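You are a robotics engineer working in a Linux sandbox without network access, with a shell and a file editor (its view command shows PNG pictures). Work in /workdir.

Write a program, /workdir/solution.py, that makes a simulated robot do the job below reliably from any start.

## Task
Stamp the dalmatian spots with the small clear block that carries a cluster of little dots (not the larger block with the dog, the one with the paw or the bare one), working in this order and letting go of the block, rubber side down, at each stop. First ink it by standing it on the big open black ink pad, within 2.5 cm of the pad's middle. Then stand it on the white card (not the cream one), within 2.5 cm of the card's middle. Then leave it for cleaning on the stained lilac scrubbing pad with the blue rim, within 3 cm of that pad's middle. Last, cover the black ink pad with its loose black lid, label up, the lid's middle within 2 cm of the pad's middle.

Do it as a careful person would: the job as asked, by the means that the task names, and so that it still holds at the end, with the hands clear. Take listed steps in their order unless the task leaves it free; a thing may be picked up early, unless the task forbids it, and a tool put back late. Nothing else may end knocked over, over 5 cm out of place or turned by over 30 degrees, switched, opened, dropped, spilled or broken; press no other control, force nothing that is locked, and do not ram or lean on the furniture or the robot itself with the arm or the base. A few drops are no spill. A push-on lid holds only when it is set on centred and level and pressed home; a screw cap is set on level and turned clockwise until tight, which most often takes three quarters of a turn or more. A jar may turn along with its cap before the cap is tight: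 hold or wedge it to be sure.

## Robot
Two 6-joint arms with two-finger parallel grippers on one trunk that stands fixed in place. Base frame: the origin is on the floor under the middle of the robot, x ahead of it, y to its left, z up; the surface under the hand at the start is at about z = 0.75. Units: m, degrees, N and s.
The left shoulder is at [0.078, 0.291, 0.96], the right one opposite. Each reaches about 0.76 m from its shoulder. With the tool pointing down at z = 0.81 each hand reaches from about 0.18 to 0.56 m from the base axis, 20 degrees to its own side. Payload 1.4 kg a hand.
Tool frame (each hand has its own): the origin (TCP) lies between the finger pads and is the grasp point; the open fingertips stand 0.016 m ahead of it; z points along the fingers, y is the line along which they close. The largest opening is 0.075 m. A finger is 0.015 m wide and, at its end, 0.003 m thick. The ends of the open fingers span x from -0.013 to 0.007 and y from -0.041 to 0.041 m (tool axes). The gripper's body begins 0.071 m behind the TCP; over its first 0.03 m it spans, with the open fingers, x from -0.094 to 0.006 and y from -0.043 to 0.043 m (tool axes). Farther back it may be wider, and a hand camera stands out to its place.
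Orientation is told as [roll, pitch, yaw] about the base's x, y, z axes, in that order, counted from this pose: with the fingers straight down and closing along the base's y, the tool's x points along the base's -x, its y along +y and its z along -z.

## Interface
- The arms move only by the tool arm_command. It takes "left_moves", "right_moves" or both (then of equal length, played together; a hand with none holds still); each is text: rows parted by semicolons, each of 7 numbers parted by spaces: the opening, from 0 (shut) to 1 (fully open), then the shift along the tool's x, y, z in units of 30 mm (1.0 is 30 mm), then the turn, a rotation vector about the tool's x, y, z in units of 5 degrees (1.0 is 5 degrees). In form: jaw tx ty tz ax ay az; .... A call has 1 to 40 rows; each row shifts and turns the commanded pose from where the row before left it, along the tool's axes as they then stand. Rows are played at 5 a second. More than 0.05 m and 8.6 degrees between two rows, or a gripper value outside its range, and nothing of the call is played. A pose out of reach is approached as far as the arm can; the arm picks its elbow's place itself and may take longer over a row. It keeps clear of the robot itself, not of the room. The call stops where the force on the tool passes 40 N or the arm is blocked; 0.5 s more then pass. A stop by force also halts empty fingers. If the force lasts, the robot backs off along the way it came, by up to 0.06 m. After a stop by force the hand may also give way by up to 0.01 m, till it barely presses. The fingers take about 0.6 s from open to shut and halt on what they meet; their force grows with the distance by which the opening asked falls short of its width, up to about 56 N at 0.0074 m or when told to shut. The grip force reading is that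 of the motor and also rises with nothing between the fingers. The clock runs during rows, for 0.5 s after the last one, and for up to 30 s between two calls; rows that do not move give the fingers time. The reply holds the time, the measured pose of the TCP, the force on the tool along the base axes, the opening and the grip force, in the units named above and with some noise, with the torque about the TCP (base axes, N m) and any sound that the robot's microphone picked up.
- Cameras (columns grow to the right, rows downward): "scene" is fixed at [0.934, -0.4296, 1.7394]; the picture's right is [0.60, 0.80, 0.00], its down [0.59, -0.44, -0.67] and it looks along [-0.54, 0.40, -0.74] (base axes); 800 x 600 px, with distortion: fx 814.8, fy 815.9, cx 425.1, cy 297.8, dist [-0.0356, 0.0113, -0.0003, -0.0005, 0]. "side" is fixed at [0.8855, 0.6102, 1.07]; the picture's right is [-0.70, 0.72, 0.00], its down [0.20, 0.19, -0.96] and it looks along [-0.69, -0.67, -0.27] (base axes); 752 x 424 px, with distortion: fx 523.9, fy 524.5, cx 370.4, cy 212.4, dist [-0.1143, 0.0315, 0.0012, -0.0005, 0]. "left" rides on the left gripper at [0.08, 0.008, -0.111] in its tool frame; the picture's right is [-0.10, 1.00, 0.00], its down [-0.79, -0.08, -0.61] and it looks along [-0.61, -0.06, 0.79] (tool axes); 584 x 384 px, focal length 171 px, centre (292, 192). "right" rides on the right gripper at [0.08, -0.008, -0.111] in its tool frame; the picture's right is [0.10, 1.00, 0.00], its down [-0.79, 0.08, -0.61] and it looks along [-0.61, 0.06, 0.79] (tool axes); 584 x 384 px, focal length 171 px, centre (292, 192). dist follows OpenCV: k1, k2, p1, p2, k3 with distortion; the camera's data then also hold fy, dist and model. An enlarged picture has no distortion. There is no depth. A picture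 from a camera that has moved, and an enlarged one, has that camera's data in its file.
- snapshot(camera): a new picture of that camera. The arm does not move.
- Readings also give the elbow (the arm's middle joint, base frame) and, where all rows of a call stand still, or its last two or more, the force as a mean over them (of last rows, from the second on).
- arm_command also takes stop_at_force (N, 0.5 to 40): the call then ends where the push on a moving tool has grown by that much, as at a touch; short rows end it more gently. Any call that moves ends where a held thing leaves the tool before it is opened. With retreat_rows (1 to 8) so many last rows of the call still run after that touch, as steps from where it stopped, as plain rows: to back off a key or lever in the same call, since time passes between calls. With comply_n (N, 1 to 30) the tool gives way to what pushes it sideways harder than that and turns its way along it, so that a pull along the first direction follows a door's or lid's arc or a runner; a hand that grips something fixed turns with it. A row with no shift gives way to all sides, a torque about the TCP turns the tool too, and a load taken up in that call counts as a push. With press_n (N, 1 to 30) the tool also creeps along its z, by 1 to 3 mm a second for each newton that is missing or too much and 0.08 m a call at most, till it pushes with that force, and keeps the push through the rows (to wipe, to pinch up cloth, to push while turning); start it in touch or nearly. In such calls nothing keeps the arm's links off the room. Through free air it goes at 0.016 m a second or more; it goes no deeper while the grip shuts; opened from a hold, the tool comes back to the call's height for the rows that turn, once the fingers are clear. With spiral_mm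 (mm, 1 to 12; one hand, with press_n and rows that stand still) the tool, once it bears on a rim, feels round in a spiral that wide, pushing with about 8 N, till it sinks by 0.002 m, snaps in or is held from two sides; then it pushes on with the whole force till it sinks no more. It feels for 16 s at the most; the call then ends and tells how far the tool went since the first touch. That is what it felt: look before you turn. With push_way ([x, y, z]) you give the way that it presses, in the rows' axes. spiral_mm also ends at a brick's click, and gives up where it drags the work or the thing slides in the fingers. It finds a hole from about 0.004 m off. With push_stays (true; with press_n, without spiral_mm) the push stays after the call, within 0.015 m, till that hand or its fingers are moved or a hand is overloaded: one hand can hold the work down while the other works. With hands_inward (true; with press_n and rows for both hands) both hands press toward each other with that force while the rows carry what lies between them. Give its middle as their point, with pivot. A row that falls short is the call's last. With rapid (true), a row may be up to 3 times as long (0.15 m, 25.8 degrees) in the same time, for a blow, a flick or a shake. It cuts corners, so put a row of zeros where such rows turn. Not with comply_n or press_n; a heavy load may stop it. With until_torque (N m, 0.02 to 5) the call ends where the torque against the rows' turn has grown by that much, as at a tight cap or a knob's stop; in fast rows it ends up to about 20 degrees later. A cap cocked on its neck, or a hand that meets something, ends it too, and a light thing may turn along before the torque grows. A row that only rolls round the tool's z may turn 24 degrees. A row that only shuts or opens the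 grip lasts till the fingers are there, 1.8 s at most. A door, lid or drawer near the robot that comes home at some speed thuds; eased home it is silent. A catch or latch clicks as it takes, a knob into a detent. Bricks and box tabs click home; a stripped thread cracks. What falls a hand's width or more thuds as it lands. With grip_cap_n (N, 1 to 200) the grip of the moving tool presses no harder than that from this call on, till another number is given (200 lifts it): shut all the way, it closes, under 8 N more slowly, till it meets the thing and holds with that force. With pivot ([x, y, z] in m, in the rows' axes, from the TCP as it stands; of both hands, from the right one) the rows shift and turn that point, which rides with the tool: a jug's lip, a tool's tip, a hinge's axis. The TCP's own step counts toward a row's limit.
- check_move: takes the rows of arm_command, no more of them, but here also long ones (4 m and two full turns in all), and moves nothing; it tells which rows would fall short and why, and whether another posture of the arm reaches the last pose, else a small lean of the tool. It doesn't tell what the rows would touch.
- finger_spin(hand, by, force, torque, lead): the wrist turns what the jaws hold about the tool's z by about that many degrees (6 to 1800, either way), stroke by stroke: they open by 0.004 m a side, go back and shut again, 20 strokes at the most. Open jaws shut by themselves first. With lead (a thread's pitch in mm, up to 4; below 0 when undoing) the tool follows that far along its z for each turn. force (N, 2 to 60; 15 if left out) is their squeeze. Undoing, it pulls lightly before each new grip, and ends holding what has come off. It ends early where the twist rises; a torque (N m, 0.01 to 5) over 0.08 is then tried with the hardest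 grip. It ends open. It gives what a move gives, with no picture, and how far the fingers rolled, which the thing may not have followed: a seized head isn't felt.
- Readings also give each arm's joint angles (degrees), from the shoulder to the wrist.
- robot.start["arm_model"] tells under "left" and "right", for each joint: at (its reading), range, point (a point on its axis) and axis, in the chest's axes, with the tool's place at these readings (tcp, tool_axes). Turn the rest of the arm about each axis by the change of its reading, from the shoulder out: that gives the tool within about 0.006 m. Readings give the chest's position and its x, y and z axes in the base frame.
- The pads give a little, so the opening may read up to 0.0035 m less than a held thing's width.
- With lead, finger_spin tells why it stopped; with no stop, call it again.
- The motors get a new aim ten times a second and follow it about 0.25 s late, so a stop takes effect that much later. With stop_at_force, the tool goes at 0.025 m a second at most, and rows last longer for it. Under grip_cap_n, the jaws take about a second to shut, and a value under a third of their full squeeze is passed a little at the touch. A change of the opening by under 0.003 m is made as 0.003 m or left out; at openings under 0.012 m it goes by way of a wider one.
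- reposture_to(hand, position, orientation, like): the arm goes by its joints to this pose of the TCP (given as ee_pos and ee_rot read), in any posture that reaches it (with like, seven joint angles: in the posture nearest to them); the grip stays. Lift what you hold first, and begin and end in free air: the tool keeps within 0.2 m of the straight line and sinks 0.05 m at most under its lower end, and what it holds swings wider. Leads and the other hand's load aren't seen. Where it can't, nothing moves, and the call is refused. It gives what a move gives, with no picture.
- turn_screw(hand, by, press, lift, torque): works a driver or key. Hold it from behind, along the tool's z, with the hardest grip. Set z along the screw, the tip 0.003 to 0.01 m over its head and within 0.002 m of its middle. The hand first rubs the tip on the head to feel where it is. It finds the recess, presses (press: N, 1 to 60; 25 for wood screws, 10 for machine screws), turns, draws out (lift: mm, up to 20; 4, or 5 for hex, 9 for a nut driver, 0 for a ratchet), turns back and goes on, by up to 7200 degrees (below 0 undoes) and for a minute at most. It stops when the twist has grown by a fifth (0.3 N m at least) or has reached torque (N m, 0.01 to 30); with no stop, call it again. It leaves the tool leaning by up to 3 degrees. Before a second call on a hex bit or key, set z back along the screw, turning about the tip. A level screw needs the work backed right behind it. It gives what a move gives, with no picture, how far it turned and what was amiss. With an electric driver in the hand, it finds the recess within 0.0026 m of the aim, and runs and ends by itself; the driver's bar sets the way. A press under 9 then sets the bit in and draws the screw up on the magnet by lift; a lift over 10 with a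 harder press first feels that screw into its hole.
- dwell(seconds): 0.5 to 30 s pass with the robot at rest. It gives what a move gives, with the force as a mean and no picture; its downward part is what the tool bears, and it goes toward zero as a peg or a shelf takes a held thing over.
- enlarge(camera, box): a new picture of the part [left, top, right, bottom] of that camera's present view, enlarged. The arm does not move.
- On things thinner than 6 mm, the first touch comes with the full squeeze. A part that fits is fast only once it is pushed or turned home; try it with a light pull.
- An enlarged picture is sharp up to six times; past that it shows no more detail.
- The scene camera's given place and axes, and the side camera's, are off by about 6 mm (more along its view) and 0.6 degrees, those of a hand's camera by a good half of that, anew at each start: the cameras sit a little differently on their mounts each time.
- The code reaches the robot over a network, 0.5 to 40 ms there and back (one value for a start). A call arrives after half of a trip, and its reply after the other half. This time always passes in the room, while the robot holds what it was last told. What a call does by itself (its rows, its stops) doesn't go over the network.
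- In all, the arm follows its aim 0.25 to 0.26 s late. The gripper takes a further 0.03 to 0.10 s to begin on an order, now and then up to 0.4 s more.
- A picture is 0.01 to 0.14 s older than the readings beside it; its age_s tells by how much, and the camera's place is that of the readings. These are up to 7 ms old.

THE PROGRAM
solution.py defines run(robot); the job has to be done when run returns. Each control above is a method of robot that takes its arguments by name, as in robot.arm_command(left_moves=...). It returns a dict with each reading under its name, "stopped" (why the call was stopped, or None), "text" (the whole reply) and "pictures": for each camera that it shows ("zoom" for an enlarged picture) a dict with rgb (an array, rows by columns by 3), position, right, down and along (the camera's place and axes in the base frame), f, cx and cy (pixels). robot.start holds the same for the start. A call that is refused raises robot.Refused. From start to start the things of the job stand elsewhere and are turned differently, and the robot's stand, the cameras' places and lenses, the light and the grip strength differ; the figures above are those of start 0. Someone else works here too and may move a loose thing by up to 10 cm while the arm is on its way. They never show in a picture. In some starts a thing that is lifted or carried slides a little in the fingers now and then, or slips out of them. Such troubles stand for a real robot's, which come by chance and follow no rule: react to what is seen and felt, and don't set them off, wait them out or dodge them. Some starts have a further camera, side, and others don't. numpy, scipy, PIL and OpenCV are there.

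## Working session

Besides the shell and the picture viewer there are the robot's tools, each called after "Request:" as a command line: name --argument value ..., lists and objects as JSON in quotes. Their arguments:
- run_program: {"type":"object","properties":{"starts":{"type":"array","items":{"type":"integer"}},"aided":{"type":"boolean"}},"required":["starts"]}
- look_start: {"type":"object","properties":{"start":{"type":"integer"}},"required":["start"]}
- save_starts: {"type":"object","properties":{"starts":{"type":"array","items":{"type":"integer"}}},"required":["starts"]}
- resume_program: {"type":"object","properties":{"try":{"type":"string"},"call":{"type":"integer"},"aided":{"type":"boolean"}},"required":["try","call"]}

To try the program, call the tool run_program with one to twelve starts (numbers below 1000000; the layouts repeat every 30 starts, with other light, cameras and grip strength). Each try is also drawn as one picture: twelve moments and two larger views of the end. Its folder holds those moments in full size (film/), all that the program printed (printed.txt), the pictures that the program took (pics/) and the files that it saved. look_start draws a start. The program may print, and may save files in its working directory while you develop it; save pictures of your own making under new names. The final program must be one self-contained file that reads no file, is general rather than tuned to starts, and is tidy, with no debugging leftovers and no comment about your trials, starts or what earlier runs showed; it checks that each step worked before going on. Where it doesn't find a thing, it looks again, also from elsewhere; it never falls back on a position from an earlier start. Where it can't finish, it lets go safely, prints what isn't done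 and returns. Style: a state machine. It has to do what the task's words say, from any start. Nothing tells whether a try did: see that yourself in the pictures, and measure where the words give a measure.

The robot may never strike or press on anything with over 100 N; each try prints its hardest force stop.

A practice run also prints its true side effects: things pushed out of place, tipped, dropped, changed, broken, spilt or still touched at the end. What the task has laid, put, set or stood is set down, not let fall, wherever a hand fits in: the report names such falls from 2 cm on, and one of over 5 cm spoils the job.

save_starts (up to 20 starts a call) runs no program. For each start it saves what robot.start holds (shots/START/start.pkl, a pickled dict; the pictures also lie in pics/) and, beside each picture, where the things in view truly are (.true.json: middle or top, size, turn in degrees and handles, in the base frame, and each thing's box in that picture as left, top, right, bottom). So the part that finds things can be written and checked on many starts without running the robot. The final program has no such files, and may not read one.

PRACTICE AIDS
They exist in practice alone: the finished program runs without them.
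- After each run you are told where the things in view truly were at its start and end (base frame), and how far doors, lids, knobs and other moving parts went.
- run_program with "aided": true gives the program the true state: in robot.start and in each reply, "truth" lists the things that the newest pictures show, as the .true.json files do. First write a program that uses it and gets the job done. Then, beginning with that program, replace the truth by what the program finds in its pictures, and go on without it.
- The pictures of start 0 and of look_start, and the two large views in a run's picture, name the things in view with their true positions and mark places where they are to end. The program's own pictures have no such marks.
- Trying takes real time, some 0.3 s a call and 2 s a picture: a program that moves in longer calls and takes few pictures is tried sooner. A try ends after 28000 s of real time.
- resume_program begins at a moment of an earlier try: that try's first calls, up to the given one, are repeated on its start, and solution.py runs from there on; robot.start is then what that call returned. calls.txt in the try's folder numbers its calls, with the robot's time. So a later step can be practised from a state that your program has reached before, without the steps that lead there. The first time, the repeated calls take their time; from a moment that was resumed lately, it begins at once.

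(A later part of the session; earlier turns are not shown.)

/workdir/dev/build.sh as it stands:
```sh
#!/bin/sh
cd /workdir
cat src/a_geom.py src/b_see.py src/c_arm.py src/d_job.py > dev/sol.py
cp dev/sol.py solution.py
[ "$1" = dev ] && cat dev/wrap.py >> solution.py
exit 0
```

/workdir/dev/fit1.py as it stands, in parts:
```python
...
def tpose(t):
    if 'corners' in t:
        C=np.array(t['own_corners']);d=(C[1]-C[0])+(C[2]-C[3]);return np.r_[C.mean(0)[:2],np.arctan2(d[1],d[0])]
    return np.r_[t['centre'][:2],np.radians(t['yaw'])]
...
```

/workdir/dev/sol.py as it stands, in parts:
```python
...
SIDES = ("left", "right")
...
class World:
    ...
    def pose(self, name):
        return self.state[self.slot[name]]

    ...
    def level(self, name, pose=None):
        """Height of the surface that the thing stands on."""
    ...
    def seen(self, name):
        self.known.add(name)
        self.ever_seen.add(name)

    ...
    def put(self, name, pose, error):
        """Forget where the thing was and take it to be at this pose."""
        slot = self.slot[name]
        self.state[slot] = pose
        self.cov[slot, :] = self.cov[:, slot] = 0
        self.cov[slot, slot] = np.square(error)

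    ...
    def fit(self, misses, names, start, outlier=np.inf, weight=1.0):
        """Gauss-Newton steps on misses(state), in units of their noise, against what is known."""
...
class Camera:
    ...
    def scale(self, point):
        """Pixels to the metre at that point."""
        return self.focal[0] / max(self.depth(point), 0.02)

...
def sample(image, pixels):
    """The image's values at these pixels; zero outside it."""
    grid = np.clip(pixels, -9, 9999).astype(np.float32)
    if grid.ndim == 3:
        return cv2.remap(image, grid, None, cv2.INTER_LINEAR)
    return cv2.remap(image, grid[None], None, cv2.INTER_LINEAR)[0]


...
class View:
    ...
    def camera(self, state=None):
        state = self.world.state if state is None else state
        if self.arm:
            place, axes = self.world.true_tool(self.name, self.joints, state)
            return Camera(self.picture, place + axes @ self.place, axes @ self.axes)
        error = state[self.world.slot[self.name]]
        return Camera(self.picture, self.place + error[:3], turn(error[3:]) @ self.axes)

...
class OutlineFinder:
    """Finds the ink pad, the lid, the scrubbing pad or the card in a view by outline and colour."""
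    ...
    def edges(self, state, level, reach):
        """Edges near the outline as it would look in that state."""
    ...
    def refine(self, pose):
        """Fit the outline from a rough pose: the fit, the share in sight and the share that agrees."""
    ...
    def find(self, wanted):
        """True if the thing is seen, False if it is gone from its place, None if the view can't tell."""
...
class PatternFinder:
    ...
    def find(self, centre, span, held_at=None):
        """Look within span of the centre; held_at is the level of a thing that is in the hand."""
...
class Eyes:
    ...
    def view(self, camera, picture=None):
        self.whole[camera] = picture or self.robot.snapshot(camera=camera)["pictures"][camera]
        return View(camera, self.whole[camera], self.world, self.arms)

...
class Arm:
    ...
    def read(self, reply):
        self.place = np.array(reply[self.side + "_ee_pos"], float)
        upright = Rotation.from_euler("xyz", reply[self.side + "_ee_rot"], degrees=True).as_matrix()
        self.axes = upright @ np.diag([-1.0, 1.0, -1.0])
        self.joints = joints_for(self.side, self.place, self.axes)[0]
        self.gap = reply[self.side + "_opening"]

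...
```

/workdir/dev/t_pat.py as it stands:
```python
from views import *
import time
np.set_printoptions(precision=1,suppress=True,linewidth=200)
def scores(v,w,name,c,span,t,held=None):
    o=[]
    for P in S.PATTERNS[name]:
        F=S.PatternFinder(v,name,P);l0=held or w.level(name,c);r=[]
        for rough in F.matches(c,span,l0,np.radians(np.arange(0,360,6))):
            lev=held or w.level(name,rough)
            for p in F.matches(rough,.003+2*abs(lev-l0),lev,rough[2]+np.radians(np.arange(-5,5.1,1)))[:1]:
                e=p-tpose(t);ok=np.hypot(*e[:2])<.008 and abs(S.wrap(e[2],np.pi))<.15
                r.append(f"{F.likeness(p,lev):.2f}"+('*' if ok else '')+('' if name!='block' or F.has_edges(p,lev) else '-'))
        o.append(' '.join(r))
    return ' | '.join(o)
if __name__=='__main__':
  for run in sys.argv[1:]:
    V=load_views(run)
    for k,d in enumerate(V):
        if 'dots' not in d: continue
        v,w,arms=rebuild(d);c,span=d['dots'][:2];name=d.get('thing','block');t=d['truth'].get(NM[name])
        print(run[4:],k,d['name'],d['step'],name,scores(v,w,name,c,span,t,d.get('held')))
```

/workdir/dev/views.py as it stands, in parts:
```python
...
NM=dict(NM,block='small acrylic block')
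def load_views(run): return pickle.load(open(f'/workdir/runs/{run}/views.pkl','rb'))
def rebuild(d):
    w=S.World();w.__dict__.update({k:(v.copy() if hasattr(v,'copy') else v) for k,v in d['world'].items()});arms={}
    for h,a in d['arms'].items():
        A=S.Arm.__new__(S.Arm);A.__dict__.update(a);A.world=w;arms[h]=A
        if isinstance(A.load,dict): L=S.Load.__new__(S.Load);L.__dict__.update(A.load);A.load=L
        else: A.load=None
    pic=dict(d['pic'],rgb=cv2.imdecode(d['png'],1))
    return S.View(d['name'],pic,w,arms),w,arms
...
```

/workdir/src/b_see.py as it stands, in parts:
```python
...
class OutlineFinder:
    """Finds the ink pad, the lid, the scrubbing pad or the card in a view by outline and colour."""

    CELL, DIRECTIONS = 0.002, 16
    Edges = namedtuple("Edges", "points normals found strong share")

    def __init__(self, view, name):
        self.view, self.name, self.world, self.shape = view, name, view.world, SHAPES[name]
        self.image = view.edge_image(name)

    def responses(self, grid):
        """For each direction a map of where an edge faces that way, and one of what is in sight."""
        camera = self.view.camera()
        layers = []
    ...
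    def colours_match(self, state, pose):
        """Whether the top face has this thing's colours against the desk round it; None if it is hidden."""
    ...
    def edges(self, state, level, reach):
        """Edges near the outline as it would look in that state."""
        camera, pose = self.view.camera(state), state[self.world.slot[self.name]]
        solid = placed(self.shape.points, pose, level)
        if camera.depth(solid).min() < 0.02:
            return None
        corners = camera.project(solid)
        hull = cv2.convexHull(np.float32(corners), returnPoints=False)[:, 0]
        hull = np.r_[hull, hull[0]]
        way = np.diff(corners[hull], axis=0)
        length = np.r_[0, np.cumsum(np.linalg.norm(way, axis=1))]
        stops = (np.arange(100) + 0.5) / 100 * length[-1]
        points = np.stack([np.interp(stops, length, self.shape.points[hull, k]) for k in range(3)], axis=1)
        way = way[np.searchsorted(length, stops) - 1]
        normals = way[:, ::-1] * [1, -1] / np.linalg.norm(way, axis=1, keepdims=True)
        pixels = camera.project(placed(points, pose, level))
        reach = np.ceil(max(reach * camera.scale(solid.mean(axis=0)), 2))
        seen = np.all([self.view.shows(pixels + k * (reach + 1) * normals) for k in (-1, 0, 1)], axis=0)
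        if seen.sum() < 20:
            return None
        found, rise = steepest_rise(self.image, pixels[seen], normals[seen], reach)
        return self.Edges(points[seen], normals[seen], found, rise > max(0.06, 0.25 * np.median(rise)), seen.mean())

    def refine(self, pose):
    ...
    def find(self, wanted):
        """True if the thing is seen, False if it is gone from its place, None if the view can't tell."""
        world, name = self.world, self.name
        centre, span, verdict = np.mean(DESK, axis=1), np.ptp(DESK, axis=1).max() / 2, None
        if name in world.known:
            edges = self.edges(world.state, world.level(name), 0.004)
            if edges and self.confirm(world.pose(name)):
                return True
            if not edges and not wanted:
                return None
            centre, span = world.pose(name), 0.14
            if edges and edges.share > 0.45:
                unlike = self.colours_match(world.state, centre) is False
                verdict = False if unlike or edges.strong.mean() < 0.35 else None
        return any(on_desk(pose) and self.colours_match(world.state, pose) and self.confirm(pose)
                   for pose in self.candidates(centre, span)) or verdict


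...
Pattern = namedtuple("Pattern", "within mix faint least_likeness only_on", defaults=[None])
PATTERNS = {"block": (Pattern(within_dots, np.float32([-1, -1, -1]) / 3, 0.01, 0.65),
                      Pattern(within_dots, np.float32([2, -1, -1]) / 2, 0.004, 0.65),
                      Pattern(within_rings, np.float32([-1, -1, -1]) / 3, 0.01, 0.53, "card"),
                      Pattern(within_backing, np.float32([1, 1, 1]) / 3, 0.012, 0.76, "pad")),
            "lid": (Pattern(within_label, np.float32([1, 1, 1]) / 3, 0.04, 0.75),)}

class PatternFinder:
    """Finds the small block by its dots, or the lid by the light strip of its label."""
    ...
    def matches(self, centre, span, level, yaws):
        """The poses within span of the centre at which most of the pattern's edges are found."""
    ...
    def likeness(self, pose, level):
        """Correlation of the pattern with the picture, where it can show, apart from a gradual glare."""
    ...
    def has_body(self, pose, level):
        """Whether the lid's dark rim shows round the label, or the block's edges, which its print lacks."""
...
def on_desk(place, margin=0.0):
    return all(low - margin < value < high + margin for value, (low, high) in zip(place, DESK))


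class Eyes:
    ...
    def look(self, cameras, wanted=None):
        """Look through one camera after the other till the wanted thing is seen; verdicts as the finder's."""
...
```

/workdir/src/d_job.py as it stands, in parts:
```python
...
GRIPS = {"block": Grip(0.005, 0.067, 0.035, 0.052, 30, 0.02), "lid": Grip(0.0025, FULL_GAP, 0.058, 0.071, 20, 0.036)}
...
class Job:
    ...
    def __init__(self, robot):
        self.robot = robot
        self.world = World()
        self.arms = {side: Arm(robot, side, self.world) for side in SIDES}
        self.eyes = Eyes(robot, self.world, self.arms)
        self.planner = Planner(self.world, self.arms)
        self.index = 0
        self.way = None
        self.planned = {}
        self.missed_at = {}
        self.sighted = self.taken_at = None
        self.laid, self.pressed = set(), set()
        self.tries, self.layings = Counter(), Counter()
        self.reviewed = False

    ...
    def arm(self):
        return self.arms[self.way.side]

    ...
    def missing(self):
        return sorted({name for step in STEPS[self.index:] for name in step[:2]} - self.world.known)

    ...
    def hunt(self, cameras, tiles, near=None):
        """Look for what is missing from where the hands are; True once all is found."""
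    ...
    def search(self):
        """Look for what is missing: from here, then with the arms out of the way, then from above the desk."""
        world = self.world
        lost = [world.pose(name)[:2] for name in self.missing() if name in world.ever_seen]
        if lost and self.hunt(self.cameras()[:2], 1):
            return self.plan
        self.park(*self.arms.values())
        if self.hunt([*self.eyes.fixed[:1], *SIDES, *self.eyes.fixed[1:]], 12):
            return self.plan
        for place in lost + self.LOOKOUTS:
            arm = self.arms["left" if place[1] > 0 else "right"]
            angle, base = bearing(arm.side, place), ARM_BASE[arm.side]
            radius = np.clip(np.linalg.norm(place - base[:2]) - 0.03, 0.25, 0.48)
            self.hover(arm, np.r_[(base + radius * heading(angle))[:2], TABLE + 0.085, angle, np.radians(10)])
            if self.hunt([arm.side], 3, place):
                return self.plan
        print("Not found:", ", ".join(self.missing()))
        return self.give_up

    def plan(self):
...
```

View /workdir/view/m0.png

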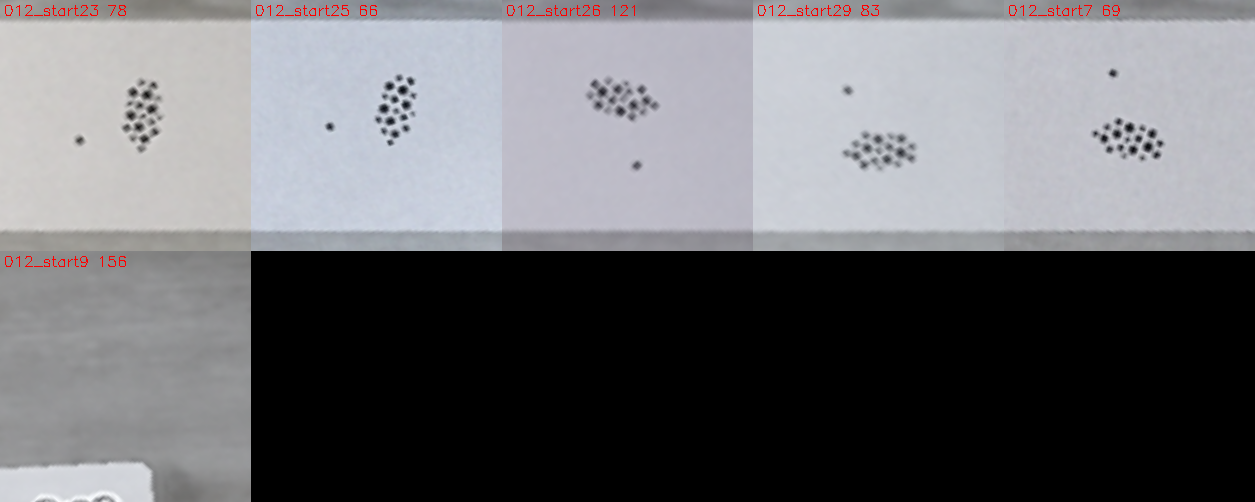

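```bash
cd /workdir; grep -E "view|patt|STATE (set_down|verify|search)" runs/012_start9/dev.txt | awk -F'[][]' '{split($2,a," "); if(a[1]>=42 && a[1]<=100) print}' | sed -E 's/pad -?[0-9].*(card.*)/\1/' | cut -c1-120 | head -32; echo; grep -E "view" runs/012_start9/dev.txt | sed -E 's/pad -?[0-9].*(card[^|]*).*/\1/' | awk '{x=$(NF-2); if (x>15||x<-15|| /card@/) print}' | head
```

```text
[ 43  10.6]    patt 36 right block  False 3 0.43 
[ 44  10.6]    patt 37 right block  False 3 0.23 
[ 45  10.6]    patt 38 right block  False 3 0 
[ 46  10.6]    patt 39 right block  False 3 0 
[ 47  10.6]    patt 40 right block  False 3 0.1 
[ 48  10.6]    patt 41 right block  False 3 0 
[ 49  10.6]    patt 42 right block  False 3 0.6 
[ 50  10.6]    patt 43 right block  False 3 0 
[ 51  10.6]    patt 44 right block  False 3 0 
[ 52  10.6]    patt 45 right block  False 3 0 
[ 53  10.6]    patt 46 right block  False 3 0 
[ 54  10.6]    patt 47 right block  False 3 0 
[ 56  10.6]    patt 49 side block  False 3 0.3 
[ 57  10.6]    patt 50 side block  False 3 0.52 
[ 58  10.6]    patt 51 side block  False 3 0 
[ 59  10.6]    patt 52 side block  True 0 0.75 card -0.1 0.0 -0.2
[ 59  10.6] STATE search -> plan card -0.1 0.0 -0.2 | block -1.3 -4.8 0.0
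[ 61  80.5]    view 53 right block None card 0.5 0.1 -0.2 | block -0.7 -4.7 -0.0
[ 62  80.5]    patt 55 right block  True 0 0.86 card 0.4 0.1 -0.3 | block -0.1 -2.5 0.5
[ 64  82.4]    view 56 right block None card 0.6 0.0 -0.3 | block 0.1 -2.4 0.4
[ 65  82.4]    patt 58 right block  True 0 0.67 card 0.6 0.0 -0.2 | block 0.1 -2.3 0.6
[ 74  95.8]    view 59 right pad True card 0.7 -0.0 -0.2 | block 116.2 21.8 -52.3
[ 76  97.4]    view 60 right pad True card 0.7 0.2 -0.2 | block 115.2 23.0 -52.3
[ 80 104.3] STATE set_down -> verify card 0.7 0.2 -0.2 | block -0.8 -0.4 0.4
[ 81 104.3]    view 61 right block None card 0.6 0.4 -0.2 | block -0.8 -0.4 0.4
[ 82 104.3]    patt 63 right block  False 3 0.25 
[ 83 104.3]    view 64 scene block None card 0.6 0.4 -0.2 | block -0.8 -0.4 0.4
[ 84 104.3]    patt 66 scene block  False 3 0.32 
[ 85 104.3]    view 67 left block None card 0.7 0.5 -0.2 | block -0.8 -0.4 0.4
[ 86 104.3]    patt 69 left block  False 3 0.35 
[ 87 104.3]    view 70 side block None card 0.8 0.6 -0.2 | block -0.8 -0.4 0.4
[ 88 104.3]    patt 72 side block  False 3 0.12 

[202 233.5]    view 142 right lid None card 17.6 -133.8 2.2 
[205 235.9]    view 145 right lid None card 17.6 -133.8 2.2 
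[215 247.6]    view 148 right pad True card 17.9 -133.8 2.3 
[217 249.1]    view 149 right pad True card 17.8 -133.8 2.3 
[226 258.7]    view 152 right lid None card 17.5 -135.1 2.5 
[228 258.7]    view 155 right pad None card 18.2 -134.5 2.9 
```

```bash
cd /workdir; grep -E "view 1(3[6-9]|4[0-2]) " runs/012_start9/dev.txt | cut -c1-180; grep -E "patt" runs/012_start9/dev.txt | head -4; python dev/views.py 012_start9 ov 139 140 141 142 11 12 63 66 52
```

```text
[197 227.3]    view 138 right pad None pad 1.6 -1.3 0.6 | lid -1.4 2.0 -0.0 | scrub -1.7 0.5 0.6 | card 0.3 0.3 -0.0 | block 0.1 -0.3 -0.0
[198 227.3]    view 139 scene pad None pad 1.6 -1.3 0.6 | lid -1.4 2.1 -0.0 | scrub -1.8 0.5 0.6 | card 0.3 0.3 -0.0 | block 0.1 -0.4 -0.0
[199 227.3]    view 140 left pad None pad 1.6 -1.3 0.6 | lid -1.4 2.1 -0.0 | scrub -1.7 0.5 0.6 | card 0.3 0.3 -0.0 | block 0.1 -0.4 -0.0
[200 227.3]    view 141 side pad None pad 1.6 -1.3 0.6 | lid -1.3 2.1 -0.0 | scrub -1.8 0.5 0.6 | card 0.4 0.3 0.0 | block 0.1 -0.4 -0.0
[202 233.5]    view 142 right lid None pad 1.6 -1.4 0.6 | lid -1.3 2.0 -0.0 | scrub -1.7 0.4 0.6 | card 17.6 -133.8 2.2 | block 0.2 -0.4 -0.0
[ 18  10.6]    patt 11 scene block  False 3 0.44 
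[ 19  10.6]    patt 12 scene block  False 3 0.38 
[ 20  10.6]    patt 13 scene block  False 3 0 
[ 21  10.6]    patt 14 scene block  False 3 0 
```

View /workdir/view/m0.png

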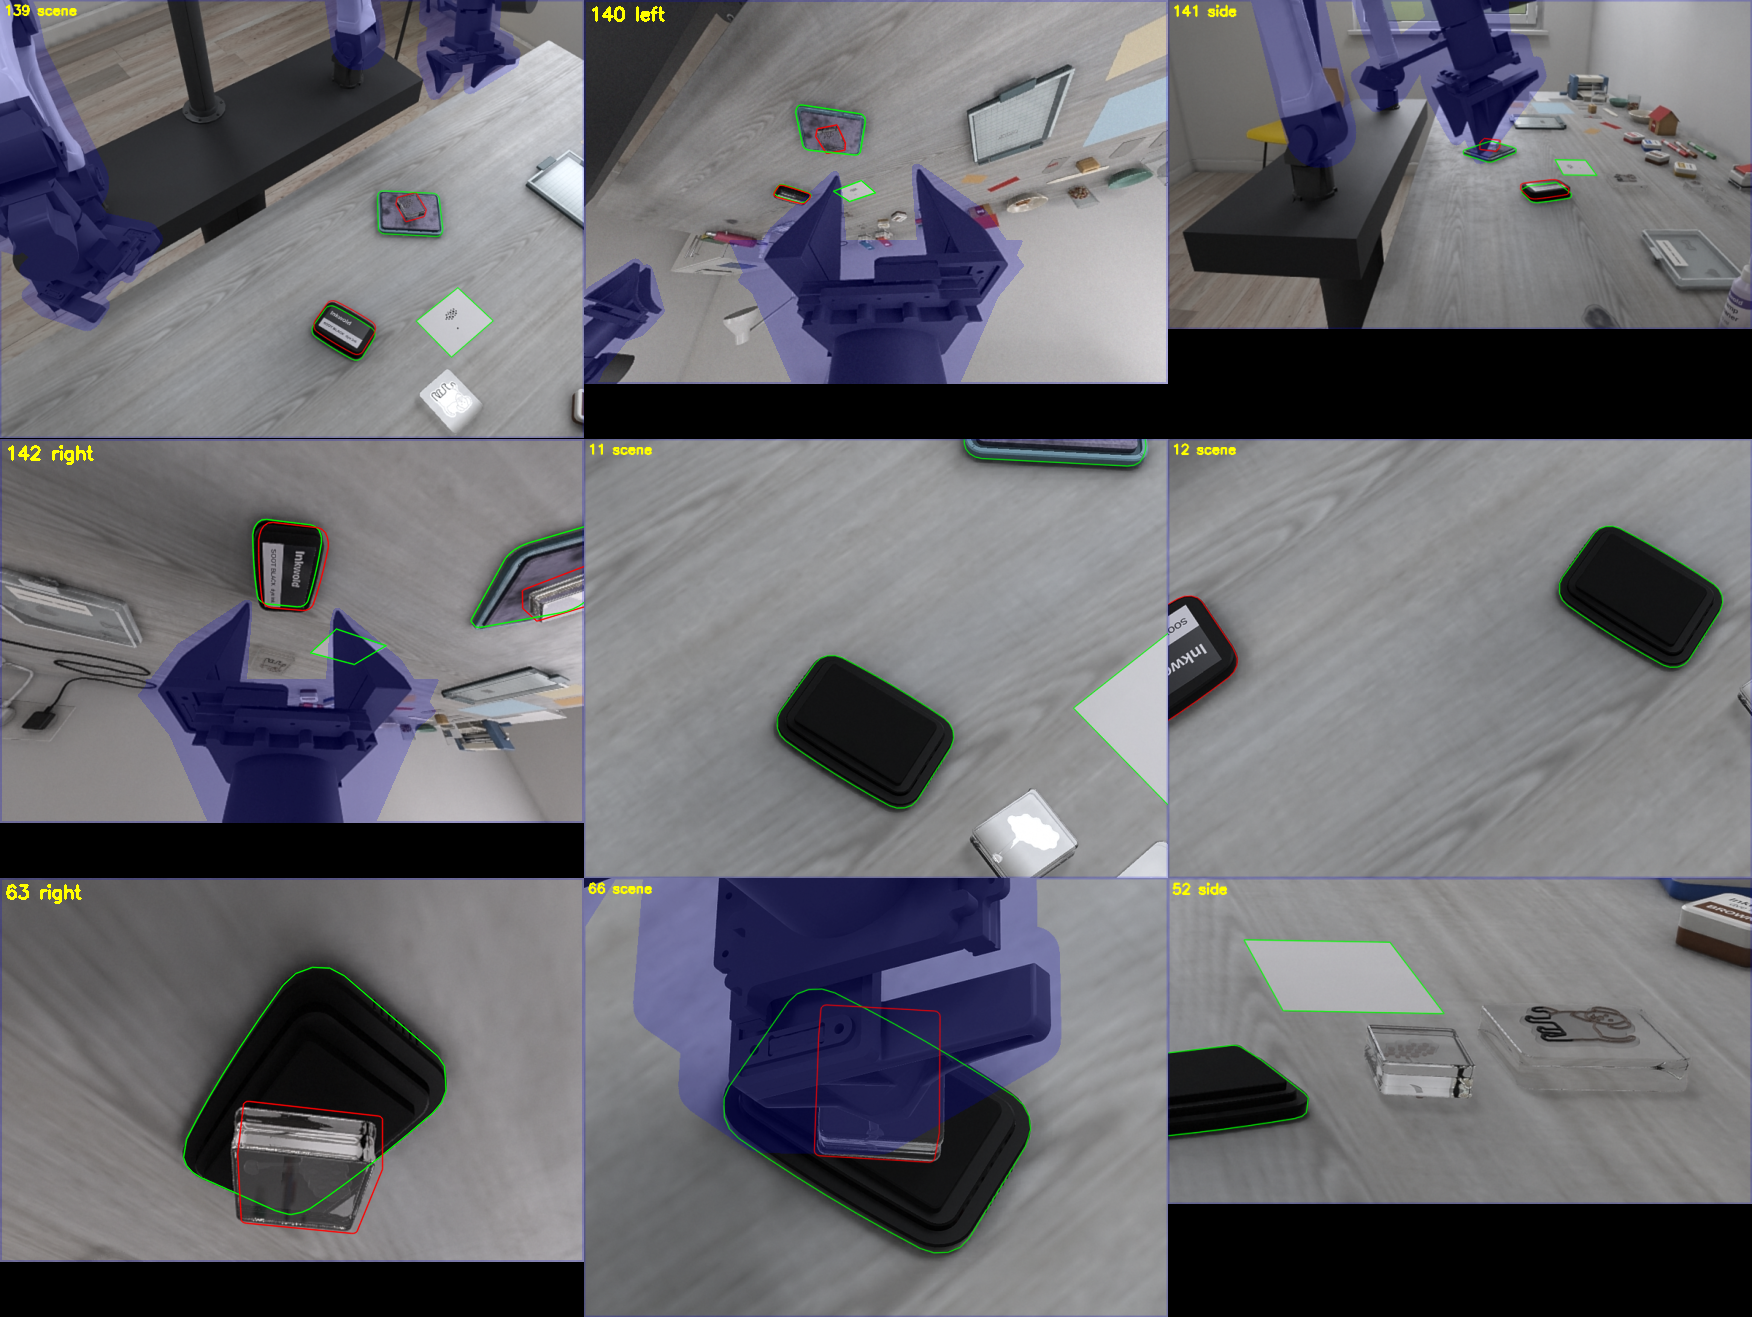

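```bash
cd /workdir; cat > dev/t_rise.py <<'E'
from views import *
import glob,collections
R=collections.defaultdict(list)
def rise(F,state,pose):
    lev=F.world.level(F.name,pose);e=F.edges(state,lev,.002)
    if e is None: return None
    n=e.normals;r=S.sample(F.image,e.found+n)-S.sample(F.image,e.found-n)
    sight=F.view.camera().place-np.r_[pose[:2],.75]
    return np.median(r),sight[2]/np.linalg.norm(sight),F.view.camera().scale(np.r_[pose[:2],.75])
for run in [r[14:] for r in sorted(glob.glob('/workdir/runs/009_*')+glob.glob('/workdir/runs/012_*'))]:
    V=load_views(run)
    for k in range(0,len(V),2):
        d=V[k]
        if 'dots' in d: continue
        v,w,_=rebuild(d)
        for n in S.OUTLINED:
            t=d['truth'].get(NM[n])
            if n not in w.known or not t or np.hypot(*(w.pose(n)-tpose(t))[:2])>.01: continue
            F=S.OutlineFinder(v,n);fit,share,agree=F.refine(w.pose(n))
            if fit and share>.55 and agree>.72:
                r=rise(F,fit.state,fit.state[w.slot[n]])
                if r: R[n].append(r)
for n,r in R.items():
    r=np.array(r);print(n,len(r),'rise',np.percentile(r[:,0],[0,1,5,25,50]).round(2),'elev',np.percentile(r[:,1],[0,1,5,25,50]).round(2))
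    print('   steep only',np.percentile(r[r[:,1]>.4,0],[0,1,5,25,50]).round(2))
V=load_views('012_start9');v,w,_=rebuild(V[142]);F=S.OutlineFinder(v,'card');print(F.find(False),rise(F,w.state,w.pose('card')))
E
time python dev/t_rise.py; grep -E "patt.*True" runs/012_start9/dev.txt | cut -c1-60 | head -8
```

```text
scrub 269 rise [0.34 0.37 0.44 0.6  0.75] elev [0.21 0.24 0.27 0.41 0.68]
   steep only [0.4  0.44 0.55 0.65 0.78]
card 290 rise [0.71 0.76 0.85 1.01 1.12] elev [0.23 0.27 0.33 0.48 0.58]
   steep only [0.71 0.75 0.87 1.02 1.14]
pad 248 rise [0.25 0.29 0.42 0.53 0.65] elev [0.18 0.24 0.3  0.5  0.65]
   steep only [0.25 0.27 0.41 0.52 0.64]
lid 167 rise [0.35 0.37 0.47 0.57 0.66] elev [0.21 0.25 0.36 0.6  0.78]
   steep only [0.35 0.38 0.48 0.56 0.65]
True (np.float32(0.21531296), np.float64(0.5808452892852467), np.float64(576.263417718661))
[ 59  10.6]    patt 52 side block  True 0 0.75 pad -0.3 0.1 
[ 62  80.5]    patt 55 right block  True 0 0.86 pad 0.2 0.3 
[ 65  82.4]    patt 58 right block  True 0 0.67 pad 0.3 0.3 
[103 118.5]    patt 86 scene block  True 3 0.94 pad 0.7 -0.4
[106 125.5]    patt 89 left block  True 3 0.95 pad 0.8 0.0 0
[109 128.4]    patt 92 left block  True 3 0.9 pad 0.8 0.1 0.
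[127 153.0]    patt 97 left block  True 0 0.86 pad 1.1 -0.8 
[131 155.0]    patt 101 left block  True 0 0.81 pad 1.1 -0.7
real	1m3.880s
user	1m3.458s
sys	0m0.380s
```

```bash
cd /workdir; python - <<'E'
def rep(a,b,n=1):
    global s
    assert s.count(a)==n,(a,s.count(a));s=s.replace(a,b)
p='src/b_see.py';s=open(p).read()
rep('''        return self.Edges(points[seen], normals[seen], found, rise > max(0.06, 0.25 * np.median(rise)), seen.mean())
''','''        strong = rise > max(self.FAINTEST[self.name], 0.25 * np.median(rise))
        return self.Edges(points[seen], normals[seen], found, strong, seen.mean())
''')
rep('''    CELL, DIRECTIONS = 0.002, 16
''','''    CELL, DIRECTIONS = 0.002, 16
    FAINTEST = {"pad": 0.12, "lid": 0.12, "scrub": 0.12, "card": 0.33}
''')
rep('''            if not edges and not wanted:
                return None
            centre, span = world.pose(name), 0.14
            if edges and edges.share > 0.45:
                unlike = self.colours_match(world.state, centre) is False
                verdict = False if unlike or edges.strong.mean() < 0.35 else None
''','''            centre, span = world.pose(name), 0.14
            if edges and edges.share > 0.45:
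                unlike = self.colours_match(world.state, centre) is False
                verdict = False if unlike or edges.strong.mean() < 0.35 else None
            if verdict is None and not wanted:
                return None
''')
rep('''                      Pattern(within_backing, np.float32([1, 1, 1]) / 3, 0.012, 0.76, "pad")),
''','''                      Pattern(within_backing, np.float32([1, 1, 1]) / 3, 0.012, 0.76, "pad"),
                      Pattern(within_backing, np.float32([1, 1, 1]) / 3, 0.012, 0.87)),
''')
open(p,'w').write(s)
p='src/d_job.py';s=open(p).read()
rep('''        print("Not found:", ", ".join(self.missing()))
        return self.give_up
''','''        unseen = set(self.missing())
        if unseen <= self.groped or not unseen <= world.ever_seen & set(GRIPS):
            print("Not found:", ", ".join(sorted(unseen)))
            return self.give_up
        for name in unseen:
            world.put(name, world.pose(name), [0.006, 0.006, 0.1])
            world.seen(name)
            self.missed_at[name] = world.pose(name)[:2]
        self.groped |= unseen
        return self.plan
''')
rep("self.laid, self.pressed = set(), set()","self.laid, self.pressed, self.groped = set(), set(), set()")
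rep('''        """Look for what is missing: from here, then with the arms out of the way, then from above the desk."""''',
'''        """Look for what is missing: from here, with the arms out of the way, and from above the desk.

        If all that fails for a thing that was in sight before, the fingers try once where it was.
        """''')
open(p,'w').write(s)
E
sh dev/build.sh dev; sed -i "s/F.has_edges/F.has_body/" dev/t_pat.py; cat > dev/t_back.py <<'E'
from t_gal import *
import glob
P=S.PATTERNS['block'][-1];T=[];Fa=[]
for run in sys.argv[1:]:
    V=load_views(run)
    for k,d in enumerate(V):
        if 'dots' not in d or d.get('thing','block')!='block' or d['dots'][1]<.08: continue
        v,w,_=rebuild(d);c,span=d['dots'][:2];t=d['truth'].get(NM['block']);F=S.PatternFinder(v,'block',P)
        for rough in F.matches(c,span,.75,np.radians(np.arange(0,360,6))):
            lev=w.level('block',rough)
            for p in F.matches(rough,.003+2*abs(lev-.75),lev,rough[2]+np.radians(np.arange(-5,5.1,1)))[:1]:
                ok=np.hypot(*(p-tpose(t))[:2])<.012
                if F.has_body(p,lev) and S.on_desk(p): (T if ok else Fa).append((round(F.likeness(p,lev),2),run[4:],k,d['name']))
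print(sorted(T)[::-1][:12]);print(sorted(Fa)[::-1][:8])
E
time python dev/t_back.py 012_start9 008_start13 009_start14 009_start2 009_start15
```

```text
[(np.float64(0.94), 'start9', 86, 'scene'), (np.float64(0.78), 'start9', 15, 'scene'), (np.float64(0.33), 'start14', 100, 'scene')]
[(np.float64(0.8), 'start13', 29, 'left'), (np.float64(0.75), 'start9', 28, 'left'), (np.float64(0.74), 'start9', 33, 'left'), (np.float64(0.7), 'start13', 55, 'right'), (np.float64(0.67), 'start15', 116, 'left'), (np.float64(0.62), 'start15', 95, 'right'), (np.float64(0.6), 'start9', 13, 'scene'), (np.float64(0.59), 'start9', 18, 'scene')]
real	1m57.375s
user	1m57.259s
sys	0m0.484s
```

```bash
cd /workdir; python - <<'E'
def rep(a,b,n=1):
    global s
    assert s.count(a)==n,(a,s.count(a));s=s.replace(a,b)
p='src/b_see.py';s=open(p).read()
rep('''0.76, "pad"),
                      Pattern(within_backing, np.float32([1, 1, 1]) / 3, 0.012, 0.87)),
''','''0.76, "pad")),
''')
open(p,'w').write(s)
p='src/d_job.py';s=open(p).read()
rep('''        if self.hunt([*self.eyes.fixed[:1], *SIDES, *self.eyes.fixed[1:]], 12):
''','''        self.eyes.look(SIDES)
        if self.hunt(self.eyes.fixed, 12):
''')
rep("self.hunt([arm.side], 3, place)","self.hunt([arm.side], 9, place)")
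open(p,'w').write(s)
E
sh dev/build.sh dev
```

```text
(no output)
```

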